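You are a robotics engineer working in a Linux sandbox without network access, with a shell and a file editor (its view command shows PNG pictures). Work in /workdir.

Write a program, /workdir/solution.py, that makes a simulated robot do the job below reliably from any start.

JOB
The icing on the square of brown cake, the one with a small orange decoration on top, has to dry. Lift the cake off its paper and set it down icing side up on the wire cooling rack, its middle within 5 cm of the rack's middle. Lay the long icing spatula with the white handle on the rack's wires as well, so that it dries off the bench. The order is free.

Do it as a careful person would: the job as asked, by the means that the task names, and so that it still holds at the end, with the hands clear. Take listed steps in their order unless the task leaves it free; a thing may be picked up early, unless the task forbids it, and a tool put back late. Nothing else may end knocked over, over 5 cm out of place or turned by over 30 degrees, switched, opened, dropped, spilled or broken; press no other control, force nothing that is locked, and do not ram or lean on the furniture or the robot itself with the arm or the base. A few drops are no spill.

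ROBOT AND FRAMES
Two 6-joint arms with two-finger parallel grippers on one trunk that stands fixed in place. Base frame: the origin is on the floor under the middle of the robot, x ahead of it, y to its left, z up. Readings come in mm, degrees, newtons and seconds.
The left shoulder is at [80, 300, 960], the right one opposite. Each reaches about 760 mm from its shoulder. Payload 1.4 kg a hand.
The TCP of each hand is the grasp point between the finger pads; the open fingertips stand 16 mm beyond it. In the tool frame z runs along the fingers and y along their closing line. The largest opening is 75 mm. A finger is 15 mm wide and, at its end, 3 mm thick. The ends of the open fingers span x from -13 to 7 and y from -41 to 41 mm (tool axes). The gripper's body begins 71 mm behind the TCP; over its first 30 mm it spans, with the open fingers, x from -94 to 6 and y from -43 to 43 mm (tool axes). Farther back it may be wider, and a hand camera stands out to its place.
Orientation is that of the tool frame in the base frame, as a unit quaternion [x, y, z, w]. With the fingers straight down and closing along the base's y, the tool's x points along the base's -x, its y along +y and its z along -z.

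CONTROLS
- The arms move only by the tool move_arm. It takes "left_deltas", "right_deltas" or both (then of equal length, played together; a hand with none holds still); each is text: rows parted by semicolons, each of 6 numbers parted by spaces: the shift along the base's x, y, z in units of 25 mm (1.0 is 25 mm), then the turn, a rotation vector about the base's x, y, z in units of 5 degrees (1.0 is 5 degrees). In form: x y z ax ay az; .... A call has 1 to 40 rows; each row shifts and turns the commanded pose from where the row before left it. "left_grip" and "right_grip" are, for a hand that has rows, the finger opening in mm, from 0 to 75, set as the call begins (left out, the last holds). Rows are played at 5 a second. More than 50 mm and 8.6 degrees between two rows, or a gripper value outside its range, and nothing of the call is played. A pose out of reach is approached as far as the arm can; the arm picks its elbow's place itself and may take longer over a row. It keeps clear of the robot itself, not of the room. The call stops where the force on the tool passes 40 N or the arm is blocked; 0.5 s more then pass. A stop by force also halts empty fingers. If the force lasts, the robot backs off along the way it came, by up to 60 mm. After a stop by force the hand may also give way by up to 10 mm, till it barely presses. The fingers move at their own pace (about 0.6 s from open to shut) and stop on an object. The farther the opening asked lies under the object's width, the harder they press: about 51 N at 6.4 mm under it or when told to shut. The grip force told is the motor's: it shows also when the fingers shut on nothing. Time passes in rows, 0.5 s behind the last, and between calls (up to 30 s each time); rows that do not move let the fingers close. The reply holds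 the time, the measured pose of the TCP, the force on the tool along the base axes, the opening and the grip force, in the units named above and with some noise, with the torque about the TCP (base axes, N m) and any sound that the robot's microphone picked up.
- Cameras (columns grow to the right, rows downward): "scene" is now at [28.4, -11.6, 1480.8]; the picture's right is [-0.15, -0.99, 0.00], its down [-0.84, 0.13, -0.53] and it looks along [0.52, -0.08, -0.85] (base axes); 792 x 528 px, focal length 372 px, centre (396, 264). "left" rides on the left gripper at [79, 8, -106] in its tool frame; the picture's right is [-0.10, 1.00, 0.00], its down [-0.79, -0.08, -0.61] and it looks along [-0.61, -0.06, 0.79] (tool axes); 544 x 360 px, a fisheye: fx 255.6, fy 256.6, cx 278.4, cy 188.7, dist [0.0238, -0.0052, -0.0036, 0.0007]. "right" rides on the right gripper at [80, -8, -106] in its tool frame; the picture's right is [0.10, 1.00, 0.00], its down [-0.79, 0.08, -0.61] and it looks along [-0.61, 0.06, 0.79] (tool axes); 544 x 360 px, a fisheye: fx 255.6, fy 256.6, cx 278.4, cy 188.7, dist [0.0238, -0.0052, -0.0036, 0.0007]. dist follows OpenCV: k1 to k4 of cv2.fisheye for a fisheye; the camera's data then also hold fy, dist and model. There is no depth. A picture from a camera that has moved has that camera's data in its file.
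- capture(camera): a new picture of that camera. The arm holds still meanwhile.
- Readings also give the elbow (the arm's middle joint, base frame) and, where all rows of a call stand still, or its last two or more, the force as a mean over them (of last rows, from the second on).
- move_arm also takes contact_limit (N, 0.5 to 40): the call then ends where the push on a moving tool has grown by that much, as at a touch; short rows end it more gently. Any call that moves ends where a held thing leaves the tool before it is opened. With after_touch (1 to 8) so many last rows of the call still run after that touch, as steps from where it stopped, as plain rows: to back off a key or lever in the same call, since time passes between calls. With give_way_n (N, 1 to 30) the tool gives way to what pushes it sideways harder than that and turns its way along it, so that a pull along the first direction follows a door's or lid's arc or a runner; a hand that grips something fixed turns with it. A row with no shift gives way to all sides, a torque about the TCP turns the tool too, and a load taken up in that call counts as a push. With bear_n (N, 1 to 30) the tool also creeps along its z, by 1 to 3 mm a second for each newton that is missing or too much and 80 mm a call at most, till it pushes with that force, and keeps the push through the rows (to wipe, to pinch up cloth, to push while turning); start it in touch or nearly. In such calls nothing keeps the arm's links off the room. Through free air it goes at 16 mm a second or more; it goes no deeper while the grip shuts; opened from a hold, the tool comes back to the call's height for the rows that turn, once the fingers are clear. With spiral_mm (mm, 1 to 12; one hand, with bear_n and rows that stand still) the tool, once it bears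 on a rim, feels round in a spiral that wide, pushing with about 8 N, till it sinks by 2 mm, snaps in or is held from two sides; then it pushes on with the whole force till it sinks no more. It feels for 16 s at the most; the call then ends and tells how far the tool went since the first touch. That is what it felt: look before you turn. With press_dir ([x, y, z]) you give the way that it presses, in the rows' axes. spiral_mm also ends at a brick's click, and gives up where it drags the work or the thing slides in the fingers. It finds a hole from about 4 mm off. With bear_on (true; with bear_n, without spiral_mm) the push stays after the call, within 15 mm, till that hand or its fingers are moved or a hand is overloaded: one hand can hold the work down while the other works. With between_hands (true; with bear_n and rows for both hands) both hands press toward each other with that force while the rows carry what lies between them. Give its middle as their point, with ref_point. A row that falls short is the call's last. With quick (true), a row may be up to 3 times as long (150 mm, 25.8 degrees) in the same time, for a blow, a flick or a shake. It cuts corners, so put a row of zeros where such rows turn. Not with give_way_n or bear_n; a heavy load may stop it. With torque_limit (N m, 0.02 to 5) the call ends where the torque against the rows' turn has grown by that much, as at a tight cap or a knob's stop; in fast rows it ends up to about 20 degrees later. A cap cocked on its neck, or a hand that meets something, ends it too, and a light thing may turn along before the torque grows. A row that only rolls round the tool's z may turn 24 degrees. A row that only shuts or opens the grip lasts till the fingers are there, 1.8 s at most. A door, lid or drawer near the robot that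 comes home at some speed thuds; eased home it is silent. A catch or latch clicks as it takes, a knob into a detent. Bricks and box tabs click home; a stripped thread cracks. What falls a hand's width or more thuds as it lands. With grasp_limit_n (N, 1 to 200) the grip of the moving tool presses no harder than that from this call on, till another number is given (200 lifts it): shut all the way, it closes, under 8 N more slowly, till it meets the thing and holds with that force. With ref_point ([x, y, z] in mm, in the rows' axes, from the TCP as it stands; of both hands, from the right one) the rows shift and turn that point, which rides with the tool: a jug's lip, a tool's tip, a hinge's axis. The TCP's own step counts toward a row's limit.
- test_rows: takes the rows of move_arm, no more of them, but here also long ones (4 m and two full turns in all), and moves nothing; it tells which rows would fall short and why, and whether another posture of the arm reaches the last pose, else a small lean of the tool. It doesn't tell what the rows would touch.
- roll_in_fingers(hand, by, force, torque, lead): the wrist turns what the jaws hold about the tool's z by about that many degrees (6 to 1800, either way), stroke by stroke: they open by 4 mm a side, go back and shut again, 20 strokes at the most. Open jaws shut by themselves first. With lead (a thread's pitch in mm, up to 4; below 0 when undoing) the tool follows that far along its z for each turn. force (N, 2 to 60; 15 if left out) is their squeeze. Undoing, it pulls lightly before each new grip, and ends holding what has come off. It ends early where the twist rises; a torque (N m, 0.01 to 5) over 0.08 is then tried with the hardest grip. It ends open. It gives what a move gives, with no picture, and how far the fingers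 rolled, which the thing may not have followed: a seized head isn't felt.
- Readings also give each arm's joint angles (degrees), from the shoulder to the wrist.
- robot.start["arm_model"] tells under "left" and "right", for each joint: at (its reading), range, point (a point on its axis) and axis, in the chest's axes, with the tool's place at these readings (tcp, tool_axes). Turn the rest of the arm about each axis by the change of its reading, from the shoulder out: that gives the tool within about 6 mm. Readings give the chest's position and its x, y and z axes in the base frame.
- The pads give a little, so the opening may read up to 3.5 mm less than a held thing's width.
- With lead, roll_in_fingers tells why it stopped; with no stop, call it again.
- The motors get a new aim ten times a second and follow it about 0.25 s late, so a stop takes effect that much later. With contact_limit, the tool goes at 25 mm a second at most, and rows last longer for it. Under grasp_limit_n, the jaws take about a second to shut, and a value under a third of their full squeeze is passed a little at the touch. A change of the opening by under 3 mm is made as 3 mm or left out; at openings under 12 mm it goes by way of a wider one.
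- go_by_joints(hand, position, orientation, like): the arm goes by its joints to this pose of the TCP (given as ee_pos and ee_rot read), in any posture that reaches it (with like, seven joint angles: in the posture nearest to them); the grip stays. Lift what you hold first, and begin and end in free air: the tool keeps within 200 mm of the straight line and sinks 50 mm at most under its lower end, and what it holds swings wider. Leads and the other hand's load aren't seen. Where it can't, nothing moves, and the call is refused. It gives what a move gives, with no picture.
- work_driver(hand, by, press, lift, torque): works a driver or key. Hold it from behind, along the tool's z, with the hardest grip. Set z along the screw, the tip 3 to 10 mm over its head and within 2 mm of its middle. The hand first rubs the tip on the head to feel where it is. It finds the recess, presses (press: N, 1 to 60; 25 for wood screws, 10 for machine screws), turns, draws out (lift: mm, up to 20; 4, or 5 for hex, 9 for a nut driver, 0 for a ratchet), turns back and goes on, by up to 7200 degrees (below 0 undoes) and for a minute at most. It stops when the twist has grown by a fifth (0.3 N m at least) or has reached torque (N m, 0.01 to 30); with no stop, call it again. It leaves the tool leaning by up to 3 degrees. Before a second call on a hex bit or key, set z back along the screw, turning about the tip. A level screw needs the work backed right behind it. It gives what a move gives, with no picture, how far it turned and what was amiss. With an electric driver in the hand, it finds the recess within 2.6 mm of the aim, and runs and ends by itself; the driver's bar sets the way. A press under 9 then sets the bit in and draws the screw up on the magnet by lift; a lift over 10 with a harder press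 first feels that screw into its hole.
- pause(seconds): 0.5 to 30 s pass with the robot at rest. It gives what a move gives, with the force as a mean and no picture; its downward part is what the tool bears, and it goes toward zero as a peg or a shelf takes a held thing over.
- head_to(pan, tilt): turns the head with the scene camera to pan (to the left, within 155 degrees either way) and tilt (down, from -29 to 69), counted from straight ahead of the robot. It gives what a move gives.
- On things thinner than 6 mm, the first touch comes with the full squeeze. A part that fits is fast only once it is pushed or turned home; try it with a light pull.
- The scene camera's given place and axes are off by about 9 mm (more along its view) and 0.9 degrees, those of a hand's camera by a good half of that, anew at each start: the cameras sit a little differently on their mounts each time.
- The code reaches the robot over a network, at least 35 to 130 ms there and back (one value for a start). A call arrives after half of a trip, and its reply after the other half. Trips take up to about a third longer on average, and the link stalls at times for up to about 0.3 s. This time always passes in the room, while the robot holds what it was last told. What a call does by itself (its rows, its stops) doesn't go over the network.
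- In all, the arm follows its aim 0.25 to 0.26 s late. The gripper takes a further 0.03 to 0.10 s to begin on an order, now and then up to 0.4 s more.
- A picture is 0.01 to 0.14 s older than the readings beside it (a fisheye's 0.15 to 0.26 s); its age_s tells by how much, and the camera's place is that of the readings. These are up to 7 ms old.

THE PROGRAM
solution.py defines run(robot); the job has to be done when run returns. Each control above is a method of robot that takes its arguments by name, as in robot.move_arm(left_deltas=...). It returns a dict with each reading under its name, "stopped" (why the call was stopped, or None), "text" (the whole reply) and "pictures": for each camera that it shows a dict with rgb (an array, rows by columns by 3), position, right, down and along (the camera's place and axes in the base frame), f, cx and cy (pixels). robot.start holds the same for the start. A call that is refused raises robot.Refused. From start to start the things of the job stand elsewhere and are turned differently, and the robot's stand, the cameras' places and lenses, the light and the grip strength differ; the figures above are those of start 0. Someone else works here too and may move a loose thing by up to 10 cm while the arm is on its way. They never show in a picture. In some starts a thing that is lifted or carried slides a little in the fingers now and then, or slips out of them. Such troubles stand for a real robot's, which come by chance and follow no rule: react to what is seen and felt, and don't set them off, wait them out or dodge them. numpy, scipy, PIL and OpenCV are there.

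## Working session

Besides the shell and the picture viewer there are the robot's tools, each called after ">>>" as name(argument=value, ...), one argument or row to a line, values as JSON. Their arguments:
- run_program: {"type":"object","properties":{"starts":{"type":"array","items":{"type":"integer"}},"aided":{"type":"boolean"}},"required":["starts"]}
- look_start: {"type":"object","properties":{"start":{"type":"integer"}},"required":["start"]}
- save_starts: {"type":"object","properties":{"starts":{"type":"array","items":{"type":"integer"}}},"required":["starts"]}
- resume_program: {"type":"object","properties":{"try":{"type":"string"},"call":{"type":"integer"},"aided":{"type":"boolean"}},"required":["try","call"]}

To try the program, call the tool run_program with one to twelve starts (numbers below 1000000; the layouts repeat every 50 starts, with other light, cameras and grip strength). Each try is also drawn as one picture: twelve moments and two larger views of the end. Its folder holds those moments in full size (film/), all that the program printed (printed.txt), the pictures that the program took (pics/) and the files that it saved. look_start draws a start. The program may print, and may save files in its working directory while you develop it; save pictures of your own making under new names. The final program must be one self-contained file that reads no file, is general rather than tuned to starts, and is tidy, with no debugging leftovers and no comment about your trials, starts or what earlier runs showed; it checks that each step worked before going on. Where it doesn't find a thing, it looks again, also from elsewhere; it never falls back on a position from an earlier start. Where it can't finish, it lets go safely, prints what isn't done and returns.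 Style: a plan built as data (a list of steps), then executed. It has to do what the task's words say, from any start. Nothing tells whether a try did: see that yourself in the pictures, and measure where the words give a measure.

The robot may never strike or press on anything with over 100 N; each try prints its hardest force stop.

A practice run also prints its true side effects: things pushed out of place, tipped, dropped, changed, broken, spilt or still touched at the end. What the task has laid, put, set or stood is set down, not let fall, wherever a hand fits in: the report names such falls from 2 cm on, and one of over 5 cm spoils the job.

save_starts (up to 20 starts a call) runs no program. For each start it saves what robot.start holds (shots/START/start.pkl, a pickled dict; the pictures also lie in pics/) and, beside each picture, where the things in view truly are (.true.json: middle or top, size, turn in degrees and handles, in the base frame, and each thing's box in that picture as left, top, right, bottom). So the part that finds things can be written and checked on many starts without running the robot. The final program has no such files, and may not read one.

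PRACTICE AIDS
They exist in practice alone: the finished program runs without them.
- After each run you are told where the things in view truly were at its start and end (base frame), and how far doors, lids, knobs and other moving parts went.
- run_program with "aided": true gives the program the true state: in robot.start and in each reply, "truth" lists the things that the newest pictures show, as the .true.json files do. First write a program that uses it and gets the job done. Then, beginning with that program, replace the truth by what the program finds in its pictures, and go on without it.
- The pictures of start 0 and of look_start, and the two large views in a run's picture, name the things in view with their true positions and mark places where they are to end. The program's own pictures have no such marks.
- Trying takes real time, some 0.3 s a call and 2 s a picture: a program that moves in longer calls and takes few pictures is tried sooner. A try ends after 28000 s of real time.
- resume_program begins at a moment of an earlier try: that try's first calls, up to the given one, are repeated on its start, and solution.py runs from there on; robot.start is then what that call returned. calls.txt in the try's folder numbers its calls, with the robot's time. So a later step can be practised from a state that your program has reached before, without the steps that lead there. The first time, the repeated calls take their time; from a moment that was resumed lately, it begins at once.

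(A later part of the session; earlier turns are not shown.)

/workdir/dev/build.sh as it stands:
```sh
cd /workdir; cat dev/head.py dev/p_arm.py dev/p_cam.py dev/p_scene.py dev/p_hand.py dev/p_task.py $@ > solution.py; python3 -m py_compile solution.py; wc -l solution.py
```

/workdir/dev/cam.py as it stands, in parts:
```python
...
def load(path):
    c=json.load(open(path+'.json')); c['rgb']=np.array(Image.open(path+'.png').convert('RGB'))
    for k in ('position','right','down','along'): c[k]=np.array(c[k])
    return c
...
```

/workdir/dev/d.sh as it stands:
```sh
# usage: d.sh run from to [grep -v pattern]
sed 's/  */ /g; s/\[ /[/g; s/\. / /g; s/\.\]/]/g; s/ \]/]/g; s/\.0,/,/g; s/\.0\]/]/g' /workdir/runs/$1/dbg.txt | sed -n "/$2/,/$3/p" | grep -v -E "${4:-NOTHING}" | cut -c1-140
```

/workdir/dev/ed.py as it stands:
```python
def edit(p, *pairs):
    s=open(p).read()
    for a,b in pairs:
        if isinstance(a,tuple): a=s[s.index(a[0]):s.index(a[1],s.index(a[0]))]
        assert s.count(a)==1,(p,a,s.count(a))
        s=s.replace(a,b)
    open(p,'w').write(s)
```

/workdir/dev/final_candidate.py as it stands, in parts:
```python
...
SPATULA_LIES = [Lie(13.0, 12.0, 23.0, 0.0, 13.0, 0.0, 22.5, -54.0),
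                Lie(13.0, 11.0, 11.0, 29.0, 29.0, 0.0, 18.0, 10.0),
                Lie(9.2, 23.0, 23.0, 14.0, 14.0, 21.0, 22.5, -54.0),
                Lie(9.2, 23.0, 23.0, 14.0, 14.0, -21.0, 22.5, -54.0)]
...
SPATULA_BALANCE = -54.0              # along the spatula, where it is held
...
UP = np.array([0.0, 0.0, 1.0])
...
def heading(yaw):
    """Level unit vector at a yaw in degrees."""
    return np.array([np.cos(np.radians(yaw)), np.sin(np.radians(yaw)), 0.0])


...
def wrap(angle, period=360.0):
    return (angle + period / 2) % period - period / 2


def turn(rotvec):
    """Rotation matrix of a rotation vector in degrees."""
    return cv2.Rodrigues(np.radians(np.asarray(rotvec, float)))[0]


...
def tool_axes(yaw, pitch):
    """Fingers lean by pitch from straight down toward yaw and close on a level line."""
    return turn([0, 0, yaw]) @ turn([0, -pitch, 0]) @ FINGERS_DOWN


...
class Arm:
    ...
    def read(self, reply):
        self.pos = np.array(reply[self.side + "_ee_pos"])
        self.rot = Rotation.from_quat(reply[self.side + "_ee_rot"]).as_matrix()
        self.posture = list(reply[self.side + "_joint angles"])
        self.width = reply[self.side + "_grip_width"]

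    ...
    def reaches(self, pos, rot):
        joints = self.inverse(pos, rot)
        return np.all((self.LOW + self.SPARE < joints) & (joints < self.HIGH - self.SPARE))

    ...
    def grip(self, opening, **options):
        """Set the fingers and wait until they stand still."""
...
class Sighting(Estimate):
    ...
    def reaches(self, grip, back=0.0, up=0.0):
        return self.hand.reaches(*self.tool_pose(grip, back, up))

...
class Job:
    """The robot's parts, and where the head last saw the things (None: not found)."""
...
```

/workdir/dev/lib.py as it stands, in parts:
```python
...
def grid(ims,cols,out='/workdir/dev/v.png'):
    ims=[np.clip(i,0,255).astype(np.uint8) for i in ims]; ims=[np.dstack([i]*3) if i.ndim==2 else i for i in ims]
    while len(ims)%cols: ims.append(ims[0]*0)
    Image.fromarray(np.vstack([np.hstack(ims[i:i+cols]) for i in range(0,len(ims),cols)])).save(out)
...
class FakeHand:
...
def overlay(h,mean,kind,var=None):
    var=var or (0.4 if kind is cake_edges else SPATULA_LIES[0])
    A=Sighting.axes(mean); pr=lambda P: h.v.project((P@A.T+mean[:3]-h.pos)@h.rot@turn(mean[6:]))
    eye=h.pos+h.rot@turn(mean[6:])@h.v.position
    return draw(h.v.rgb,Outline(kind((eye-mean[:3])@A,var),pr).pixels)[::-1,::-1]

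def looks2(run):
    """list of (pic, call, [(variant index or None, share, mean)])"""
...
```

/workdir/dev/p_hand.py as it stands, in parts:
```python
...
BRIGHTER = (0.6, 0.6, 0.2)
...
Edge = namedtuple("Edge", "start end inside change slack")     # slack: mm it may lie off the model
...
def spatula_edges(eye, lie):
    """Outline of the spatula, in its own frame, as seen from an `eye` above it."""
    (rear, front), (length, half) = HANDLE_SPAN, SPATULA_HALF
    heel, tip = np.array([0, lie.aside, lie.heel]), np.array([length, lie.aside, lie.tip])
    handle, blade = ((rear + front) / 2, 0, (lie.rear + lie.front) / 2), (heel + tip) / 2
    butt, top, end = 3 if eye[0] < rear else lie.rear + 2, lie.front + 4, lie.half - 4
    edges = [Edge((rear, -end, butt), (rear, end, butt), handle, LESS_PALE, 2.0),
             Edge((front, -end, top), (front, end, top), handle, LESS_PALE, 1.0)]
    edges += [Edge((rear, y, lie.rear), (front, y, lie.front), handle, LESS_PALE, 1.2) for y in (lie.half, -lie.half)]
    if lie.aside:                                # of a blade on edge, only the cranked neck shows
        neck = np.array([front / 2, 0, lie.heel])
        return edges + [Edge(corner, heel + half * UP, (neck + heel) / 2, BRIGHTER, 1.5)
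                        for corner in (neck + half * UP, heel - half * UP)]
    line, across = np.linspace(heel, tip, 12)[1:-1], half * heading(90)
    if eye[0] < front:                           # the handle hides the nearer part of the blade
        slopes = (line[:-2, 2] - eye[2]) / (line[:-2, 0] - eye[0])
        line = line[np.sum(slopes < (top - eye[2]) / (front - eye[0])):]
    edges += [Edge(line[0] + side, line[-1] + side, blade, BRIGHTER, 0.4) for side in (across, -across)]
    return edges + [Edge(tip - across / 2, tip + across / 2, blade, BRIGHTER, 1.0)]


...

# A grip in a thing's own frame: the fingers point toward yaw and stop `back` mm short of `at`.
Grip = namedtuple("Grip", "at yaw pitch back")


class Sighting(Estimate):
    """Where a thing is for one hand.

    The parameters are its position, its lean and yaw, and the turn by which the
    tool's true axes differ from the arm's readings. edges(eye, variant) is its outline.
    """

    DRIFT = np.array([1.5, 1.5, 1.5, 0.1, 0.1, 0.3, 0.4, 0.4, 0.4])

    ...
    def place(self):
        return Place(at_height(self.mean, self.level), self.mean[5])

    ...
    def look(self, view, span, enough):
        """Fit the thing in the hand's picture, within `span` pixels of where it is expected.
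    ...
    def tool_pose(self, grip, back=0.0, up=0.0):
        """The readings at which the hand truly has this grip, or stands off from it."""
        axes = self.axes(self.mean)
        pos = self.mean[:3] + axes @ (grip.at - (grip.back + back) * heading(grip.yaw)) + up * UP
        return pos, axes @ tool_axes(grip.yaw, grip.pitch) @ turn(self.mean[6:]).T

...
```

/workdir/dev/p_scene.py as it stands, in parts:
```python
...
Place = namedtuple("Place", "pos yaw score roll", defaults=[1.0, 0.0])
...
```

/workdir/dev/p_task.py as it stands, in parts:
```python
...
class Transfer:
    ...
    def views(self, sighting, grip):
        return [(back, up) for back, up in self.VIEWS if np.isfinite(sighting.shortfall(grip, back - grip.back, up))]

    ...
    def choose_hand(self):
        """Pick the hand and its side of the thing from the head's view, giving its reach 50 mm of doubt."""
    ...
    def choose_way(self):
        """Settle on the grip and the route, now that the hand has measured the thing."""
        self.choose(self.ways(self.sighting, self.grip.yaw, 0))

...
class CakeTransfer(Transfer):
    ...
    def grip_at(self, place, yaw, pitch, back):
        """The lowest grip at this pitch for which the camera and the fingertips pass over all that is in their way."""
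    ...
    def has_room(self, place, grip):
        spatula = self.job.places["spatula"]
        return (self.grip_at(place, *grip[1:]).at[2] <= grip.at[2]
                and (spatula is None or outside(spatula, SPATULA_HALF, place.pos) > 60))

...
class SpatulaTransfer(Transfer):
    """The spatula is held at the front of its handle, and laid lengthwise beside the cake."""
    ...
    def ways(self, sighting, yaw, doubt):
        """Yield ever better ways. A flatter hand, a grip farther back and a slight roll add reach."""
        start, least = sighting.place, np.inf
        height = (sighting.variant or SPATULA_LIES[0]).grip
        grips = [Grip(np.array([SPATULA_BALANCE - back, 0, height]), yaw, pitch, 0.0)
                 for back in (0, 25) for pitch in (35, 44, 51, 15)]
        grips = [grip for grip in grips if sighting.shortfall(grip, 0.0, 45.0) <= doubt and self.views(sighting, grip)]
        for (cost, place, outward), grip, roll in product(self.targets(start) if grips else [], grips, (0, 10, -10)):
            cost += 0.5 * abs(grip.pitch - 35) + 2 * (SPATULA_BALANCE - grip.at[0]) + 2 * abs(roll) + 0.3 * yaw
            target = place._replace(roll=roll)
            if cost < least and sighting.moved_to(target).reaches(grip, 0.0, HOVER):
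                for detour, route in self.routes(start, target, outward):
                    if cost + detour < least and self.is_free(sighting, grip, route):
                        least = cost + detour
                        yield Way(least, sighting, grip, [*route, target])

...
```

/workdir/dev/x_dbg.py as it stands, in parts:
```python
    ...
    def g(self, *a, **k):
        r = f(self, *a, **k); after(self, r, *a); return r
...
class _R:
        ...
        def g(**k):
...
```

>>> run_program(
  starts=[47,48,49,1035,1036,1039,1040,1041,1042,1044,1045,1046],
)

```text
start 47: the program ran to its end; ended at 190 s after 105 calls; force stops 0; side effects: none; picture: runs/047_start47/film.png
truly, at the start (base frame, mm): pumpkin cake middle [773.0, 303.0, 925.0]; cooling rack top [553.0, -62.0, 918.0], turned -6.0 degrees; icing spatula middle [560.0, -361.0, 915.0], turned -43.0 degrees; cooling rack middle [553.0, -62.0, 909.0], turned -6.0 degrees; flour sack middle [455.0, 490.0, 553.0], turned -90.0 degrees; cinnamon roll middle [502.0, 689.0, 929.0]
truly, at the end (base frame, mm): pumpkin cake middle [561.0, -68.0, 942.0]; cooling rack top [553.0, -62.0, 918.0], turned -6.0 degrees; icing spatula middle [557.0, -148.0, 933.0], turned -12.0 degrees; cinnamon roll middle [502.0, 689.0, 929.0]
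carry: stopped in row 7 (right hand): the held thing left the tool; the commanded pose is now the measured one
done: the cake stands icing side up on the middle of the rack
done: the spatula lies on the rack's wires

start 48: the program ran to its end; ended at 132 s after 72 calls; force stops 0; side effects: none; picture: runs/047_start48/film.png
truly, at the start (base frame, mm): pumpkin cake middle [773.0, 303.0, 925.0]; cooling rack top [564.0, 30.0, 918.0], turned 0.0 degrees; icing spatula middle [546.0, -283.0, 915.0], turned -81.0 degrees; cooling rack middle [564.0, 30.0, 909.0], turned 0.0 degrees; flour sack middle [455.0, 490.0, 553.0], turned -90.0 degrees; cinnamon roll middle [502.0, 689.0, 929.0]
truly, at the end (base frame, mm): pumpkin cake middle [565.0, 24.0, 942.0]; icing spatula middle [546.0, -283.0, 915.0], turned -81.0 degrees; cinnamon roll middle [502.0, 689.0, 929.0]
choose_hand: no hand can bring the spatula onto the rack
choose_hand: no hand can bring the spatula onto the rack
choose_hand: no hand can bring the spatula onto the rack
choose_hand: no hand can bring the spatula onto the rack
choose_hand: no hand can bring the spatula onto the rack
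choose_hand: no hand can bring the spatula onto the rack
choose_hand: no hand can bring the spatula onto the rack
choose_hand: no hand can bring the spatula onto the rack
choose_hand: no hand can bring the spatula onto the rack
choose_hand: no hand can bring the spatula onto the rack
done: the cake stands icing side up on the middle of the rack
NOT done: the spatula lies on the rack's wires

start 49: the program ran to its end; ended at 125 s after 68 calls; force stops 0; side effects: none; picture: runs/047_start49/film.png
truly, at the start (base frame, mm): pumpkin cake middle [723.0, 353.0, 925.0]; cooling rack top [638.0, -20.0, 918.0], turned -179.0 degrees; icing spatula middle [493.0, -244.0, 915.0], turned -16.0 degrees
truly, at the end (base frame, mm): pumpkin cake middle [638.0, -29.0, 942.0]; cooling rack top [638.0, -20.0, 918.0], turned -179.0 degrees; icing spatula middle [652.0, -112.0, 933.0], turned -3.0 degrees; cinnamon roll middle [452.0, 739.0, 929.0]
done: the cake stands icing side up on the middle of the rack
done: the spatula lies on the rack's wires

start 1035: the program ran to its end; ended at 158 s after 87 calls; force stops 0; side effects: none; picture: runs/047_start1035/film.png
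truly, at the start (base frame, mm): pumpkin cake middle [773.0, 353.0, 925.0]; cooling rack top [628.0, 47.0, 918.0], turned -173.0 degrees; icing spatula middle [693.0, -219.0, 915.0], turned -3.0 degrees; cooling rack middle [628.0, 47.0, 909.0], turned -173.0 degrees; flour sack middle [455.0, 540.0, 553.0], turned -90.0 degrees
truly, at the end (base frame, mm): pumpkin cake middle [633.0, 47.0, 942.0]; cooling rack top [628.0, 47.0, 918.0], turned -173.0 degrees; icing spatula middle [645.0, -37.0, 933.0], turned 3.0 degrees; cinnamon roll middle [502.0, 739.0, 929.0]
done: the cake stands icing side up on the middle of the rack
done: the spatula lies on the rack's wires

start 1036: the program ran to its end; ended at 151 s after 78 calls; force stops 0; side effects: none; picture: runs/047_start1036/film.png
truly, at the start (base frame, mm): pumpkin cake middle [773.0, 303.0, 925.0]; cooling rack top [562.0, 16.0, 918.0], turned -94.0 degrees; icing spatula middle [562.0, -264.0, 915.0], turned -10.0 degrees; cooling rack middle [562.0, 16.0, 909.0], turned -94.0 degrees; flour sack middle [455.0, 490.0, 553.0], turned -90.0 degrees; cinnamon roll middle [502.0, 689.0, 929.0]
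truly, at the end (base frame, mm): pumpkin cake middle [570.0, 25.0, 942.0]; icing spatula middle [567.0, -98.0, 933.0], turned -50.0 degrees; cinnamon roll middle [502.0, 689.0, 929.0]
done: the cake stands icing side up on the middle of the rack
done: the spatula lies on the rack's wires

start 1039: the program ran to its end; ended at 144 s after 71 calls; force stops 0; side effects: none; picture: runs/047_start1039/film.png
truly, at the start (base frame, mm): pumpkin cake middle [773.0, 303.0, 925.0]; cooling rack top [669.0, -45.0, 918.0], turned 123.0 degrees; icing spatula middle [575.0, -375.0, 915.0], turned -21.0 degrees; flour sack middle [455.0, 490.0, 553.0], turned -90.0 degrees; icing crumb middle [686.0, 501.0, 901.0], turned -10.0 degrees; cinnamon roll middle [502.0, 689.0, 929.0]; cooling rack middle [669.0, -45.0, 909.0], turned 123.0 degrees
truly, at the end (base frame, mm): pumpkin cake middle [676.0, -46.0, 942.0]; cooling rack top [669.0, -45.0, 918.0], turned 123.0 degrees; icing spatula middle [602.0, -89.0, 933.0], turned -46.0 degrees; cinnamon roll middle [502.0, 689.0, 929.0]
done: the cake stands icing side up on the middle of the rack
done: the spatula lies on the rack's wires

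start 1040: the program ran to its end; ended at 141 s after 80 calls; force stops 0; side effects: none; picture: runs/047_start1040/film.png
truly, at the start (base frame, mm): pumpkin cake middle [773.0, 253.0, 925.0]; cooling rack top [536.0, 10.0, 918.0], turned 3.0 degrees; icing spatula middle [597.0, -376.0, 915.0], turned -11.0 degrees; cooling rack middle [536.0, 10.0, 909.0], turned 3.0 degrees; flour sack middle [455.0, 440.0, 553.0], turned -90.0 degrees; cinnamon roll middle [502.0, 639.0, 929.0]; icing crumb middle [686.0, 451.0, 901.0], turned -10.0 degrees
truly, at the end (base frame, mm): pumpkin cake middle [530.0, 3.0, 942.0]; icing spatula middle [550.0, -83.0, 933.0], turned -4.0 degrees; cinnamon roll middle [502.0, 639.0, 929.0]
done: the cake stands icing side up on the middle of the rack
done: the spatula lies on the rack's wires

start 1041: the program ran to its end; ended at 116 s after 72 calls; force stops 0; side effects: none; picture: runs/047_start1041/film.png
truly, at the start (base frame, mm): pumpkin cake middle [723.0, 353.0, 925.0]; cooling rack top [514.0, 30.0, 918.0], turned -8.0 degrees; icing spatula middle [647.0, -286.0, 915.0], turned 6.0 degrees; cooling rack middle [514.0, 30.0, 909.0], turned -8.0 degrees
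truly, at the end (base frame, mm): pumpkin cake middle [513.0, 20.0, 942.0]; icing spatula middle [493.0, -58.0, 933.0], turned -13.0 degrees; cinnamon roll middle [452.0, 739.0, 929.0]
done: the cake stands icing side up on the middle of the rack
done: the spatula lies on the rack's wires

start 1042: the program ran to its end; ended at 157 s after 82 calls; force stops 0; side effects: none; picture: runs/047_start1042/film.png
truly, at the start (base frame, mm): pumpkin cake middle [773.0, 303.0, 925.0]; cooling rack top [651.0, -10.0, 918.0], turned 93.0 degrees; icing spatula middle [665.0, -368.0, 915.0], turned -34.0 degrees; flour sack middle [455.0, 490.0, 553.0], turned -90.0 degrees; cinnamon roll middle [502.0, 689.0, 929.0]
truly, at the end (base frame, mm): pumpkin cake middle [651.0, -14.0, 942.0]; cooling rack top [651.0, -10.0, 918.0], turned 93.0 degrees; icing spatula middle [668.0, -131.0, 933.0], turned -35.0 degrees; cinnamon roll middle [502.0, 689.0, 929.0]
done: the cake stands icing side up on the middle of the rack
done: the spatula lies on the rack's wires

start 1044: the program ran to its end; ended at 140 s after 71 calls; force stops 0; side effects: none; picture: runs/047_start1044/film.png
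truly, at the start (base frame, mm): pumpkin cake middle [723.0, 353.0, 925.0]; cooling rack top [541.0, -21.0, 918.0], turned 131.0 degrees; icing spatula middle [573.0, -308.0, 915.0], turned -6.0 degrees; cooling rack middle [541.0, -21.0, 909.0], turned 131.0 degrees
truly, at the end (base frame, mm): pumpkin cake middle [542.0, -21.0, 942.0]; cooling rack top [541.0, -21.0, 918.0], turned 131.0 degrees; icing spatula middle [487.0, -96.0, 933.0], turned -42.0 degrees; cinnamon roll middle [452.0, 739.0, 929.0]; icing crumb middle [636.0, 551.0, 901.0], turned -10.0 degrees
done: the cake stands icing side up on the middle of the rack
done: the spatula lies on the rack's wires

start 1045: the program ran to its end; ended at 133 s after 69 calls; force stops 0; side effects: none; picture: runs/047_start1045/film.png
truly, at the start (base frame, mm): pumpkin cake middle [723.0, 353.0, 925.0]; cooling rack top [635.0, 43.0, 918.0], turned -76.0 degrees; icing spatula middle [686.0, -294.0, 915.0], turned -20.0 degrees; cooling rack middle [635.0, 43.0, 909.0], turned -76.0 degrees
truly, at the end (base frame, mm): pumpkin cake middle [630.0, 42.0, 942.0]; icing spatula middle [676.0, -30.0, 933.0], turned 49.0 degrees; cinnamon roll middle [452.0, 739.0, 929.0]
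done: the cake stands icing side up on the middle of the rack
done: the spatula lies on the rack's wires

start 1046: the program ran to its end; ended at 215 s after 107 calls; force stops 0; side effects: none; picture: runs/047_start1046/film.png
truly, at the start (base frame, mm): pumpkin cake middle [773.0, 303.0, 925.0]; cooling rack top [606.0, -6.0, 918.0], turned 78.0 degrees; icing spatula middle [601.0, -337.0, 915.0], turned -20.0 degrees; flour sack middle [455.0, 490.0, 553.0], turned -90.0 degrees; cooling rack middle [606.0, -6.0, 909.0], turned 78.0 degrees; cinnamon roll middle [502.0, 689.0, 929.0]
truly, at the end (base frame, mm): pumpkin cake middle [607.0, -9.0, 942.0]; cooling rack top [606.0, -6.0, 918.0], turned 78.0 degrees; icing spatula middle [694.0, -49.0, 933.0], turned 52.0 degrees; cinnamon roll middle [502.0, 689.0, 929.0]
lift: stopped in row 6 (right hand): the held thing left the tool; the commanded pose is now the measured one
done: the cake stands icing side up on the middle of the rack
done: the spatula lies on the rack's wires
```

```bash
cd /workdir; cat > dev/t44.py <<'E'
exec(open('dev/lib.py').read())
class R: pass
r=R(); r.start=pickle.load(open('shots/0/start.pkl','rb')); j=Job(r)
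def ok(x,y,yaw,rolls,pitches):
    for h,back,gy,p,ro in product(j.hands,(0,25),(0,180),pitches,rolls):
        pos=np.array([x,y,922.])+(-54-back)*heading(yaw); rot=turn([0,0,yaw])@turn([ro,0,0])@tool_axes(gy,p)
        if h.reaches(pos,rot) and h.reaches(pos+45*UP,rot): return True
    return False
P=(35,44,51,15)
print('        ',''.join('|' if a%45==0 else ' ' for a in range(-180,180,9)))
for y in(-200,-283,-400):
  for x in(450,500,546,600,650,700):
    print(x,y,''.join('0' if ok(x,y,a,[0],P) else '1' if ok(x,y,a,[12,-12],P) else '2' if ok(x,y,a,[24,-24],P) else '3' if ok(x,y,a,[36,-36],P) else '.' for a in range(-180,180,9)))
h=j.hands[1]
for gy,p in product((0,180),(0,15,35,44,51)):
    o=[]
    for ro in(0,12,-12,24,-24):
        rot=turn([0,0,-81])@turn([ro,0,0])@tool_axes(gy,p)
        o.append(max([d for d in range(-100,150,3) if all(h.reaches(np.array([538.+d,-230,z]),rot) for z in(922,967))],default=None))
    print(gy,p,o)
E
python3 dev/t44.py
```

```text
         |    |    |    |    |    |    |    |    
450 -200 0000000000000000000000000000000000000000
500 -200 0000000000000000000000000000001100000000
546 -200 0000000000010000000000000000011110000000
600 -200 0000000011222110000000000000012221100000
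650 -200 1111111222333221000000000000123332222111
700 -200 .....33333...32210000000001223...33333..
450 -283 0000000000000000000000000000000000000000
500 -283 0000000000010000000000000000011000000000
546 -283 0000000000111000000000000000011100000000
600 -283 0000000111221100000000000000122211000000
650 -283 0001111222332110000000000001233322211100
700 -283 ...333333...322100000000001233..333333..
450 -400 0000000000000000000000000000000000000000
500 -400 0000000001100000000000000001100000000000
546 -400 0000000011110000000000000001110000000000
600 -400 0000001122210000000000000011222110000000
650 -400 1111222233321000000000000122333222111111
700 -400 ...33333...32210000000001223...33333....
0 0 [-73, 29, None, 89, None]
0 15 [-85, 29, None, 92, None]
0 35 [None, 14, None, 86, None]
0 44 [None, -7, None, 77, None]
0 51 [None, None, None, 68, None]
180 0 [-76, 32, None, 92, None]
180 15 [-79, 26, None, 89, None]
180 35 [None, 5, None, 77, None]
180 44 [None, -16, None, 65, None]
180 51 [None, None, None, 50, None]
```

```bash
cd /workdir; python3 - <<'E'
exec(open('dev/ed.py').read())
edit('dev/p_hand.py',
(('# A grip in a thing','class Sighting'),'''# A grip in a thing's own frame: the fingers point toward yaw and stop `back` mm short of `at`.
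# With a roll, the hand leans sideways about the thing's long axis.
Grip = namedtuple("Grip", "at yaw pitch back roll", defaults=[0.0])


'''),
('axes @ tool_axes(grip.yaw, grip.pitch) @ turn','axes @ turn([grip.roll, 0, 0]) @ tool_axes(grip.yaw, grip.pitch) @ turn'))
edit('dev/p_task.py',
('self.grip_at(place, *grip[1:])','self.grip_at(place, grip.yaw, grip.pitch, grip.back)'),
('''        grips = [Grip(np.array([SPATULA_BALANCE - back, 0, height]), yaw, pitch, 0.0)
                 for back in (0, 25) for pitch in (35, 44, 51, 15)]
''','''        grips = [Grip(np.array([SPATULA_BALANCE - back, 0, height + abs(roll) / 4]), yaw, pitch, 0.0, roll)
                 for roll, back, pitch in product((0, 12, -12, 24, -24), (0, 25), (35, 44, 51, 15))]
'''),
('''            cost += 0.5 * abs(grip.pitch - 35) + 2 * (SPATULA_BALANCE - grip.at[0]) + 2 * abs(roll) + 0.3 * yaw
            target = place._replace(roll=roll)
''','''            cost += 0.5 * abs(grip.pitch - 35) + 2 * (SPATULA_BALANCE - grip.at[0]) + 0.3 * yaw
            cost += 2 * abs(roll) + 6 * abs(grip.roll)
            target = place._replace(roll=roll - grip.roll)
'''))
E
cat > dev/t45.py <<'E'
exec(open('dev/lib.py').read())
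np.set_printoptions(precision=0)
class R: pass
r=R(); r.start=pickle.load(open('shots/0/start.pkl','rb')); rng=np.random.default_rng(0)
for (rx,ry,ra),(x,y,a) in [((564,30,0),(546,-283,-81))]*5+[((574,-10,11),(500,-348,-117))]*3+[((564,30,0),(620,-300,-90)),((564,30,0),(600,-300,90)),((564,30,0),(600,-300,170))]:
    j=Job(r); e=rng.normal(0,10,5)
    j.places=dict(rack=Place(np.array([rx+e[0],ry+e[1],918.]),ra),cake=Place(np.array([rx,ry,918.]),-28),spatula=Place(np.array([x+e[2],y+e[3],900.]),a+e[4]/4))
    t=time.time(); c=SpatulaTransfer(j)
    try:
        c.choose_hand(); g=c.grip; v=len(c.views(c.sighting,g)); c.choose_way()
        print(x,a,c.hand.side[0],g[1:],v,'|',c.grip.at,c.grip[1:],len(c.route),c.route[-1].pos,f'{wrap(c.route[-1].yaw):.0f} {c.route[-1].roll} {time.time()-t:.0f}s')
    except Failed as ex: print(x,a,ex,c.grip,time.time()-t)
E
python3 dev/t45.py; sh dev/build.sh dev/x_dbg.py
```

```text
546 -81 r (0, 15, 0.0, 12) 1 | [-54.   0.  26.] (0, 15, 0.0, 12) 2 [550. -61. 918.] 0 -2 7s
546 -81 r (0, 35, 0.0, 24) 2 | [-54.   0.  28.] (0, 35, 0.0, 24) 2 [568. -61. 918.] 0 -24 5s
546 -81 r (0, 35, 0.0, 12) 1 | [-54.   0.  26.] (0, 35, 0.0, 12) 2 [563. -61. 918.] -6 -12 5s
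546 -81 r (0, 35, 0.0, 12) 1 | [-54.   0.  26.] (0, 35, 0.0, 12) 2 [562. -67. 918.] -6 -12 8s
546 -81 r (0, 35, 0.0, 12) 1 | [-54.   0.  26.] (0, 35, 0.0, 12) 2 [563. -60. 918.] 0 -12 10s
500 -117 r (180, 44, 0.0, 0) 2 | [-54.   0.  22.] (180, 44, 0.0, 0) 2 [ 587. -108.  918.] -163 0 4s
500 -117 r (180, 44, 0.0, 0) 2 | [-54.   0.  22.] (180, 44, 0.0, 0) 2 [ 581. -100.  918.] -169 0 4s
500 -117 r (180, 44, 0.0, 0) 2 | [-54.   0.  22.] (180, 44, 0.0, 0) 2 [ 590. -107.  918.] -163 0 4s
620 -90 r (180, 35, 0.0, 24) 1 | [-79.   0.  28.] (180, 35, 0.0, 24) 2 [491. -59. 918.] -180 -24 4s
600 90 r (180, 51, 0.0, -24) 1 | [-54.   0.  28.] (180, 51, 0.0, -24) 2 [561. -59. 918.] -180 24 5s
600 170 r (180, 44, 0.0, 0) 3 | [-54.   0.  22.] (180, 44, 0.0, 0) 2 [568. -72. 918.] -180 0 3s
1267 solution.py
```

>>> run_program(
  starts=[48,98,148,198,248,298,143,193],
  aided=true,
)

```text
start 48: the program ran to its end; ended at 199 s after 88 calls; force stops 0; side effects: none; picture: runs/048_start48/film.png
truly, at the start (base frame, mm): pumpkin cake middle [773.0, 303.0, 925.0]; cooling rack top [564.0, 30.0, 918.0], turned 0.0 degrees; icing spatula middle [546.0, -283.0, 915.0], turned -81.0 degrees; cooling rack middle [564.0, 30.0, 909.0], turned 0.0 degrees; flour sack middle [455.0, 490.0, 553.0], turned -90.0 degrees; cinnamon roll middle [502.0, 689.0, 929.0]
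truly, at the end (base frame, mm): pumpkin cake middle [566.0, 24.0, 942.0]; icing spatula middle [579.0, -59.0, 933.0], turned -6.0 degrees; cinnamon roll middle [502.0, 689.0, 929.0]
done: the cake stands icing side up on the middle of the rack
done: the spatula lies on the rack's wires

start 98: the program ran to its end; ended at 184 s after 81 calls; force stops 0; side effects: none; picture: runs/048_start98/film.png
truly, at the start (base frame, mm): pumpkin cake middle [773.0, 303.0, 925.0]; cooling rack top [564.0, 30.0, 918.0], turned 0.0 degrees; icing spatula middle [546.0, -283.0, 915.0], turned -81.0 degrees; cooling rack middle [564.0, 30.0, 909.0], turned 0.0 degrees; flour sack middle [455.0, 490.0, 553.0], turned -90.0 degrees; icing crumb middle [686.0, 501.0, 901.0], turned -10.0 degrees; cinnamon roll middle [502.0, 689.0, 929.0]
truly, at the end (base frame, mm): pumpkin cake middle [561.0, 20.0, 942.0]; icing spatula middle [577.0, -72.0, 933.0], turned -1.0 degrees; cinnamon roll middle [502.0, 689.0, 929.0]
done: the cake stands icing side up on the middle of the rack
done: the spatula lies on the rack's wires

start 148: the program ran to its end; ended at 205 s after 88 calls; force stops 0; side effects: none; picture: runs/048_start148/film.png
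truly, at the start (base frame, mm): pumpkin cake middle [773.0, 303.0, 925.0]; cooling rack top [564.0, 30.0, 918.0], turned 0.0 degrees; icing spatula middle [546.0, -283.0, 915.0], turned -81.0 degrees; cooling rack middle [564.0, 30.0, 909.0], turned 0.0 degrees; flour sack middle [455.0, 490.0, 553.0], turned -90.0 degrees; icing crumb middle [686.0, 501.0, 901.0], turned -10.0 degrees; cinnamon roll middle [502.0, 689.0, 929.0]
truly, at the end (base frame, mm): pumpkin cake middle [572.0, 23.0, 942.0]; icing spatula middle [584.0, -58.0, 933.0], turned -7.0 degrees; cinnamon roll middle [502.0, 689.0, 929.0]
done: the cake stands icing side up on the middle of the rack
done: the spatula lies on the rack's wires

start 198: the program ran to its end; ended at 197 s after 88 calls; force stops 0; side effects: none; picture: runs/048_start198/film.png
truly, at the start (base frame, mm): pumpkin cake middle [773.0, 303.0, 925.0]; cooling rack top [564.0, 30.0, 918.0], turned 0.0 degrees; icing spatula middle [546.0, -283.0, 915.0], turned -81.0 degrees; cooling rack middle [564.0, 30.0, 909.0], turned 0.0 degrees; flour sack middle [455.0, 490.0, 553.0], turned -90.0 degrees; cinnamon roll middle [502.0, 689.0, 929.0]
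truly, at the end (base frame, mm): pumpkin cake middle [563.0, 18.0, 942.0]; icing spatula middle [573.0, -61.0, 933.0], turned -6.0 degrees; cinnamon roll middle [502.0, 689.0, 929.0]
done: the cake stands icing side up on the middle of the rack
done: the spatula lies on the rack's wires

start 248: the program ran to its end; ended at 170 s after 80 calls; force stops 0; side effects: none; picture: runs/048_start248/film.png
truly, at the start (base frame, mm): pumpkin cake middle [773.0, 303.0, 925.0]; cooling rack top [564.0, 30.0, 918.0], turned 0.0 degrees; icing spatula middle [546.0, -283.0, 915.0], turned -81.0 degrees; cooling rack middle [564.0, 30.0, 909.0], turned 0.0 degrees; flour sack middle [455.0, 490.0, 553.0], turned -90.0 degrees; cinnamon roll middle [502.0, 689.0, 929.0]
truly, at the end (base frame, mm): pumpkin cake middle [582.0, 22.0, 942.0]; cooling rack top [564.0, 30.0, 918.0], turned 0.0 degrees; icing spatula middle [587.0, -58.0, 933.0], turned -6.0 degrees; cinnamon roll middle [502.0, 689.0, 929.0]
done: the cake stands icing side up on the middle of the rack
done: the spatula lies on the rack's wires

start 298: the program ran to its end; ended at 199 s after 83 calls; force stops 0; side effects: none; picture: runs/048_start298/film.png
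truly, at the start (base frame, mm): pumpkin cake middle [773.0, 303.0, 925.0]; cooling rack top [564.0, 30.0, 918.0], turned 0.0 degrees; icing spatula middle [546.0, -283.0, 915.0], turned -81.0 degrees; cooling rack middle [564.0, 30.0, 909.0], turned 0.0 degrees; flour sack middle [455.0, 490.0, 553.0], turned -90.0 degrees; cinnamon roll middle [502.0, 689.0, 929.0]
truly, at the end (base frame, mm): pumpkin cake middle [570.0, 20.0, 942.0]; icing spatula middle [583.0, -60.0, 933.0], turned -6.0 degrees; cinnamon roll middle [502.0, 689.0, 929.0]
done: the cake stands icing side up on the middle of the rack
done: the spatula lies on the rack's wires

start 143: the program ran to its end; ended at 155 s after 80 calls; force stops 0; side effects: none; picture: runs/048_start143/film.png
truly, at the start (base frame, mm): pumpkin cake middle [773.0, 253.0, 925.0]; cooling rack top [574.0, -10.0, 918.0], turned 11.0 degrees; icing spatula middle [500.0, -348.0, 915.0], turned -117.0 degrees; flour sack middle [455.0, 440.0, 553.0], turned -90.0 degrees; cinnamon roll middle [502.0, 639.0, 929.0]; cooling rack middle [574.0, -10.0, 909.0], turned 11.0 degrees
truly, at the end (base frame, mm): pumpkin cake middle [572.0, -4.0, 942.0]; cooling rack top [574.0, -10.0, 918.0], turned 11.0 degrees; icing spatula middle [581.0, -98.0, 933.0], turned -163.0 degrees; cinnamon roll middle [502.0, 639.0, 929.0]; cinnamon roll middle [505.0, 783.0, 929.0]
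done: the cake stands icing side up on the middle of the rack
done: the spatula lies on the rack's wires

start 193: the program ran to its end; ended at 218 s after 112 calls; force stops 0; side effects: none; picture: runs/048_start193/film.png
truly, at the start (base frame, mm): pumpkin cake middle [773.0, 253.0, 925.0]; cooling rack top [574.0, -10.0, 918.0], turned 11.0 degrees; icing spatula middle [500.0, -348.0, 915.0], turned -117.0 degrees; flour sack middle [455.0, 440.0, 553.0], turned -90.0 degrees; cinnamon roll middle [502.0, 639.0, 929.0]; cooling rack middle [574.0, -10.0, 909.0], turned 11.0 degrees
truly, at the end (base frame, mm): pumpkin cake middle [578.0, -12.0, 942.0]; cooling rack top [574.0, -10.0, 918.0], turned 11.0 degrees; icing spatula middle [607.0, -119.0, 933.0], turned -162.0 degrees; cinnamon roll middle [502.0, 639.0, 929.0]; cinnamon roll middle [505.0, 783.0, 929.0]
take: the fingers have not closed on the spatula
done: the cake stands icing side up on the middle of the rack
done: the spatula lies on the rack's wires
```

```bash
cd /workdir; sh dev/d.sh 048_start193 '^LET_GO' '^FAILED' ' rack| cake|learn' | sed "s/{'cake[^]]*], //; s/, 'rack.*//" | awk '/^FAILED/{exit} {print}' | tail -n +6 | cut -c1-135; for s in 143 48 248; do sh dev/d.sh 048_start$s '^REACH_ROUND' '^LIFT' ' rack| cake|learn|^[A-Z]' | cut -c1-135 | tail -3; done
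```

```text
 spat [504.5 -341.5 900] -116 s0.91
CHOOSE_HAND call 64 'tula': [500, -348, 915]
 way right Grip(at=array([-54 , 0 , 22.5]), yaw=180, pitch=51, back=0, roll=0) ['[601.9 -123.9 918] 192 s1.00', '[595.7 -94.5 918] 192 
MEASURE call 64 
 mv 66 r [523.8 -302 992.5] err [-1 -1.1 -3.6] [-0.2 0.5 -0] el 68.8 w 74.9 0.18
 look 67 0.67 [526.4 -283.5 909.5 0 0 -117.5 -0.8 3.9 -0.1] v0 0.50 rel [19 5.9 79.4] [500, -348, 915]
 spat [504.5 -341.5 900] -116 s0.91
 mv 69 r [551.3 -235.7 977] err [-1.7 -0.6 -3.5] [-0 0.2 0.1] el 78.9 w 74.9 0.22
 look 70 0.71 [527.8 -278.1 910.2 0 0.1 -117.4 -1.5 3.4 0.4] v0 0.69 rel [-47.2 0.1 63.2] [500, -348, 915]
 spat [499.5 -357 900] -115 s0.89
CHOOSE_WAY call 71 'tula': [500, -348, 915]
 way right Grip(at=array([-54 , 0 , 22.5]), yaw=180, pitch=44, back=0, roll=0) ['[598.4 -143.3 918] 191 s1.00', '[592.7 -113.8 918] 191
LEAVE_RIM call 71 
REACH_ROUND call 71 
 mv 72 r [552.6 -230.2 962.1] err [-0.7 0.6 1.5] [0 0.1 0] el 74.0 w 74.9 0.20
 look 73 0.61 [527.8 -274 913.2 0 0.1 -117.5 -1.6 3.3 0.3] v0 0.80 rel [-50.6 0.9 50.3] [500, -348, 915]
 mv 74 r [552.7 -226.1 935.8] err [-1.1 -1.4 -0.7] [-0 0.2 0.2] el 79.6 w 55.0 0.27
TAKE call 74 'tula': [500, -348, 915]
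 grip (0,) 0.0
 look 62 0.99 [496.9 -341.6 896.8 -0 0 -118.3 0 1 -1.8] v0 0.83 rel [-53.3 -1.8 50.7] [500, -348, 915]
 mv 63 r [522.5 -294 919.3] err [-0.5 0.1 -1.9] [0 0.1 -0.1] el 83.2 w 55.1 0.18
 grip (0,) 27.2
 look 71 1.00 [546 -275.1 901.5 0.1 -0 -80.1 2.1 1.9 -1.4] v0 1.72 rel [-54 1.2 47.8] [546, -283, 915]
 mv 72 r [536.7 -221.9 927] err [-0.2 0.2 -0.1] [-0.2 0.6 0.1] el 67.2 w 54.9 0.10
 grip (0,) 27.6
 look 64 1.00 [545.9 -277.1 901.3 0.1 -0.1 -80.3 2 1.7 -1.9] v0 2.53 rel [-53.4 -0.4 51.8] [546, -283, 915]
 mv 65 r [536.8 -223.8 926.8] err [-0.1 -0.2 0.4] [-0.2 0.3 -0.2] el 67.9 w 55.0 0.22
 grip (0,) 27.6
```

>>> save_starts(
  starts=[193,143,93],
)

```text
shots/193: start.pkl, pics/000_scene.true.json, pics/000_right.true.json, pics/000_left.true.json
shots/143: start.pkl, pics/000_scene.true.json, pics/000_right.true.json, pics/000_left.true.json
shots/93: start.pkl, pics/000_scene.true.json, pics/000_right.true.json, pics/000_left.true.json
```

```bash
cd /workdir; sh dev/d.sh 048_start143 '^LET_GO' '^TAKE' ' rack| cake|learn| mv|^[A-Z]| spat' | cut -c1-110|head -5;  sh dev/d.sh 046_start93 '^LET_GO' '^TAKE' ' rack| cake|learn| mv|^[A-Z]| spat' | cut -c1-110 | head -5; python3 - <<'E'
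exec(open('dev/lib.py').read())
ims=[]
for r,c,m in(('048_start193',67,None),('048_start193',67,[500,-344,897,0,0,-117.5,0,1,-1]),('048_start143',62,None)):
    f,_,L=next(x for x in looks2('runs/'+r) if x[1]==c)
    ims.append(cv2.resize(overlay(FakeHand(f),np.array(m,float) if m else L[0][2],spatula_edges)[100:,280:820],None,fx=.8,fy=.8))
grid(ims,3)
E
```

```text
 grip (np.float64(75.0),) 75.1
 way right Grip(at=array([-54 , 0 , 22.5]), yaw=180, pitch=51, back=0, roll=0) ['[594.4 -124.3 918] 191 s1.00'
 look 56 1.00 [497.2 -343.1 898.1 0 0 -117.5 -0.6 0.8 -0.4] v0 0.39 rel [-47.4 -1.7 91.5] [500, -348, 915]
 look 59 1.00 [497.1 -342.2 896.9 -0 0 -117.5 -0.6 1.2 -0.4] v0 0.60 rel [-53.4 -0.1 66.1] [500, -348, 915]
 way right Grip(at=array([-54 , 0 , 22.5]), yaw=180, pitch=44, back=0, roll=0) ['[592.2 -127.1 918] 197 s1.00'
 grip (np.float64(75.0),) 74.6
 way right Grip(at=array([-54 , 0 , 22.5]), yaw=180, pitch=44, back=0.0) ['[588.2 -125.6 918] 197 s1.00', '[57
 look 57 1.00 [497.3 -342 896.2 0 0 -118.1 -0.4 1 -0.3] v0 0.42 rel [-40.7 -5.5 94.2] [500, -348, 915]
 look 60 1.00 [497.3 -340.9 893.8 -0 -0 -118.2 -0.5 1.6 -0.2] v0 0.65 rel [-53.4 0.6 70.6] [500, -348, 915]
 way right Grip(at=array([-54 , 0 , 22.5]), yaw=180, pitch=44, back=0.0) ['[590.7 -124.6 918] 197 s1.00', '[58
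```

View /workdir/dev/v.png

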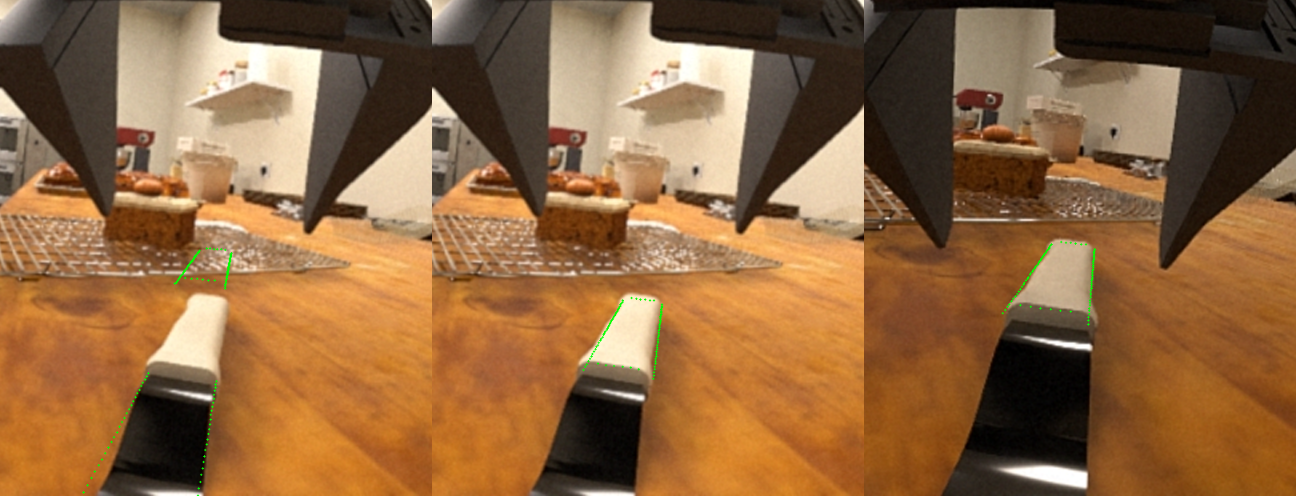

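```bash
cd /workdir; cat > dev/t46.py <<'E'
exec(open('dev/lib.py').read())
np.set_printoptions(precision=0); rng=np.random.default_rng(1)
for r,c in(('048_start193',67),('048_start143',56),('046_start93',57),('048_start143',59)):
    f,_,L=next(x for x in looks2('runs/'+r) if x[1]==c); h=FakeHand(f); o=[]
    for i in range(6):
        e=rng.normal(0,10,3); s=Sighting(h,Place(np.array([500+e[0],-345+e[1],900]),-117+e[2]/4),spatula_edges,SPATULA_LIES[0]); s.look(h.v,60,.62)
        o.append(f'{s.mean[1]:.0f},{s.mean[2]:.0f} {s.share:.2f} {s.score:.2f}')
    print(r[-3:],*o,sep=' | ')
E
python3 dev/t46.py; python3 - <<'E'
exec(open('dev/ed.py').read())
edit('dev/p_hand.py',
('''    edges += [Edge(line[0] + side, line[-1] + side, blade, BRIGHTER, 0.4) for side in (across, -across)]
''','''    spines = [(line[0], line[-1], 0.4)]
    if eye[0] > 0:                               # the neck faces the eye
        spines.append((np.array([front / 2, 0, lie.front - 2.5]), heel, 1.2))
    edges += [Edge(a + side, b + side, a, BRIGHTER, slack) for a, b, slack in spines for side in (across, -across)]
'''))
E
echo; python3 dev/t46.py
```

```text
193 | -286,906 0.78 0.39 | -292,909 0.75 0.37 | -287,906 0.78 0.38 | -290,912 0.66 0.32 | -315,923 0.57 0.28 | -285,909 0.66 0.32
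143 | -343,899 1.00 0.24 | -276,909 0.77 0.27 | -360,900 0.99 0.22 | -342,899 1.00 0.24 | -343,899 1.00 0.24 | -270,908 0.73 0.26
t93 | -344,897 1.00 0.27 | -343,897 1.00 0.27 | -343,897 1.00 0.27 | -342,896 1.00 0.27 | -342,896 1.00 0.26 | -342,896 1.00 0.27
143 | -345,899 1.00 0.21 | -345,899 1.00 0.21 | -297,911 0.84 0.31 | -343,898 1.00 0.21 | -295,910 0.81 0.35 | -305,910 0.93 0.36

193 | -341,896 1.00 0.38 | -341,897 1.00 0.38 | -341,896 1.00 0.38 | -341,897 1.00 0.38 | -342,897 1.00 0.38 | -341,897 1.00 0.38
143 | -339,896 1.00 0.31 | -338,895 1.00 0.31 | -361,902 0.83 0.16 | -339,896 1.00 0.31 | -339,896 1.00 0.31 | -338,895 1.00 0.31
t93 | -342,895 1.00 0.36 | -341,895 1.00 0.36 | -341,895 1.00 0.36 | -341,895 1.00 0.36 | -341,895 1.00 0.37 | -341,895 1.00 0.37
143 | -340,897 1.00 0.35 | -340,897 1.00 0.35 | -339,897 1.00 0.35 | -340,897 1.00 0.35 | -339,896 1.00 0.35 | -339,896 1.00 0.35
```

```bash
cd /workdir && cat dev/build.sh && sh dev/build.sh && awk 'length>120' solution.py | wc -l && wc solution.py && python3 -c "import ast;ast.parse(open('solution.py').read())" && cp solution.py dev/final_candidate.py && md5sum solution.py
```

```text
cd /workdir; cat dev/head.py dev/p_arm.py dev/p_cam.py dev/p_scene.py dev/p_hand.py dev/p_task.py $@ > solution.py; python3 -m py_compile solution.py; wc -l solution.py
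1221 solution.py
0
 1221  7261 60294 solution.py
711762168e279790eacc9a4a6b0fce67  solution.py
```

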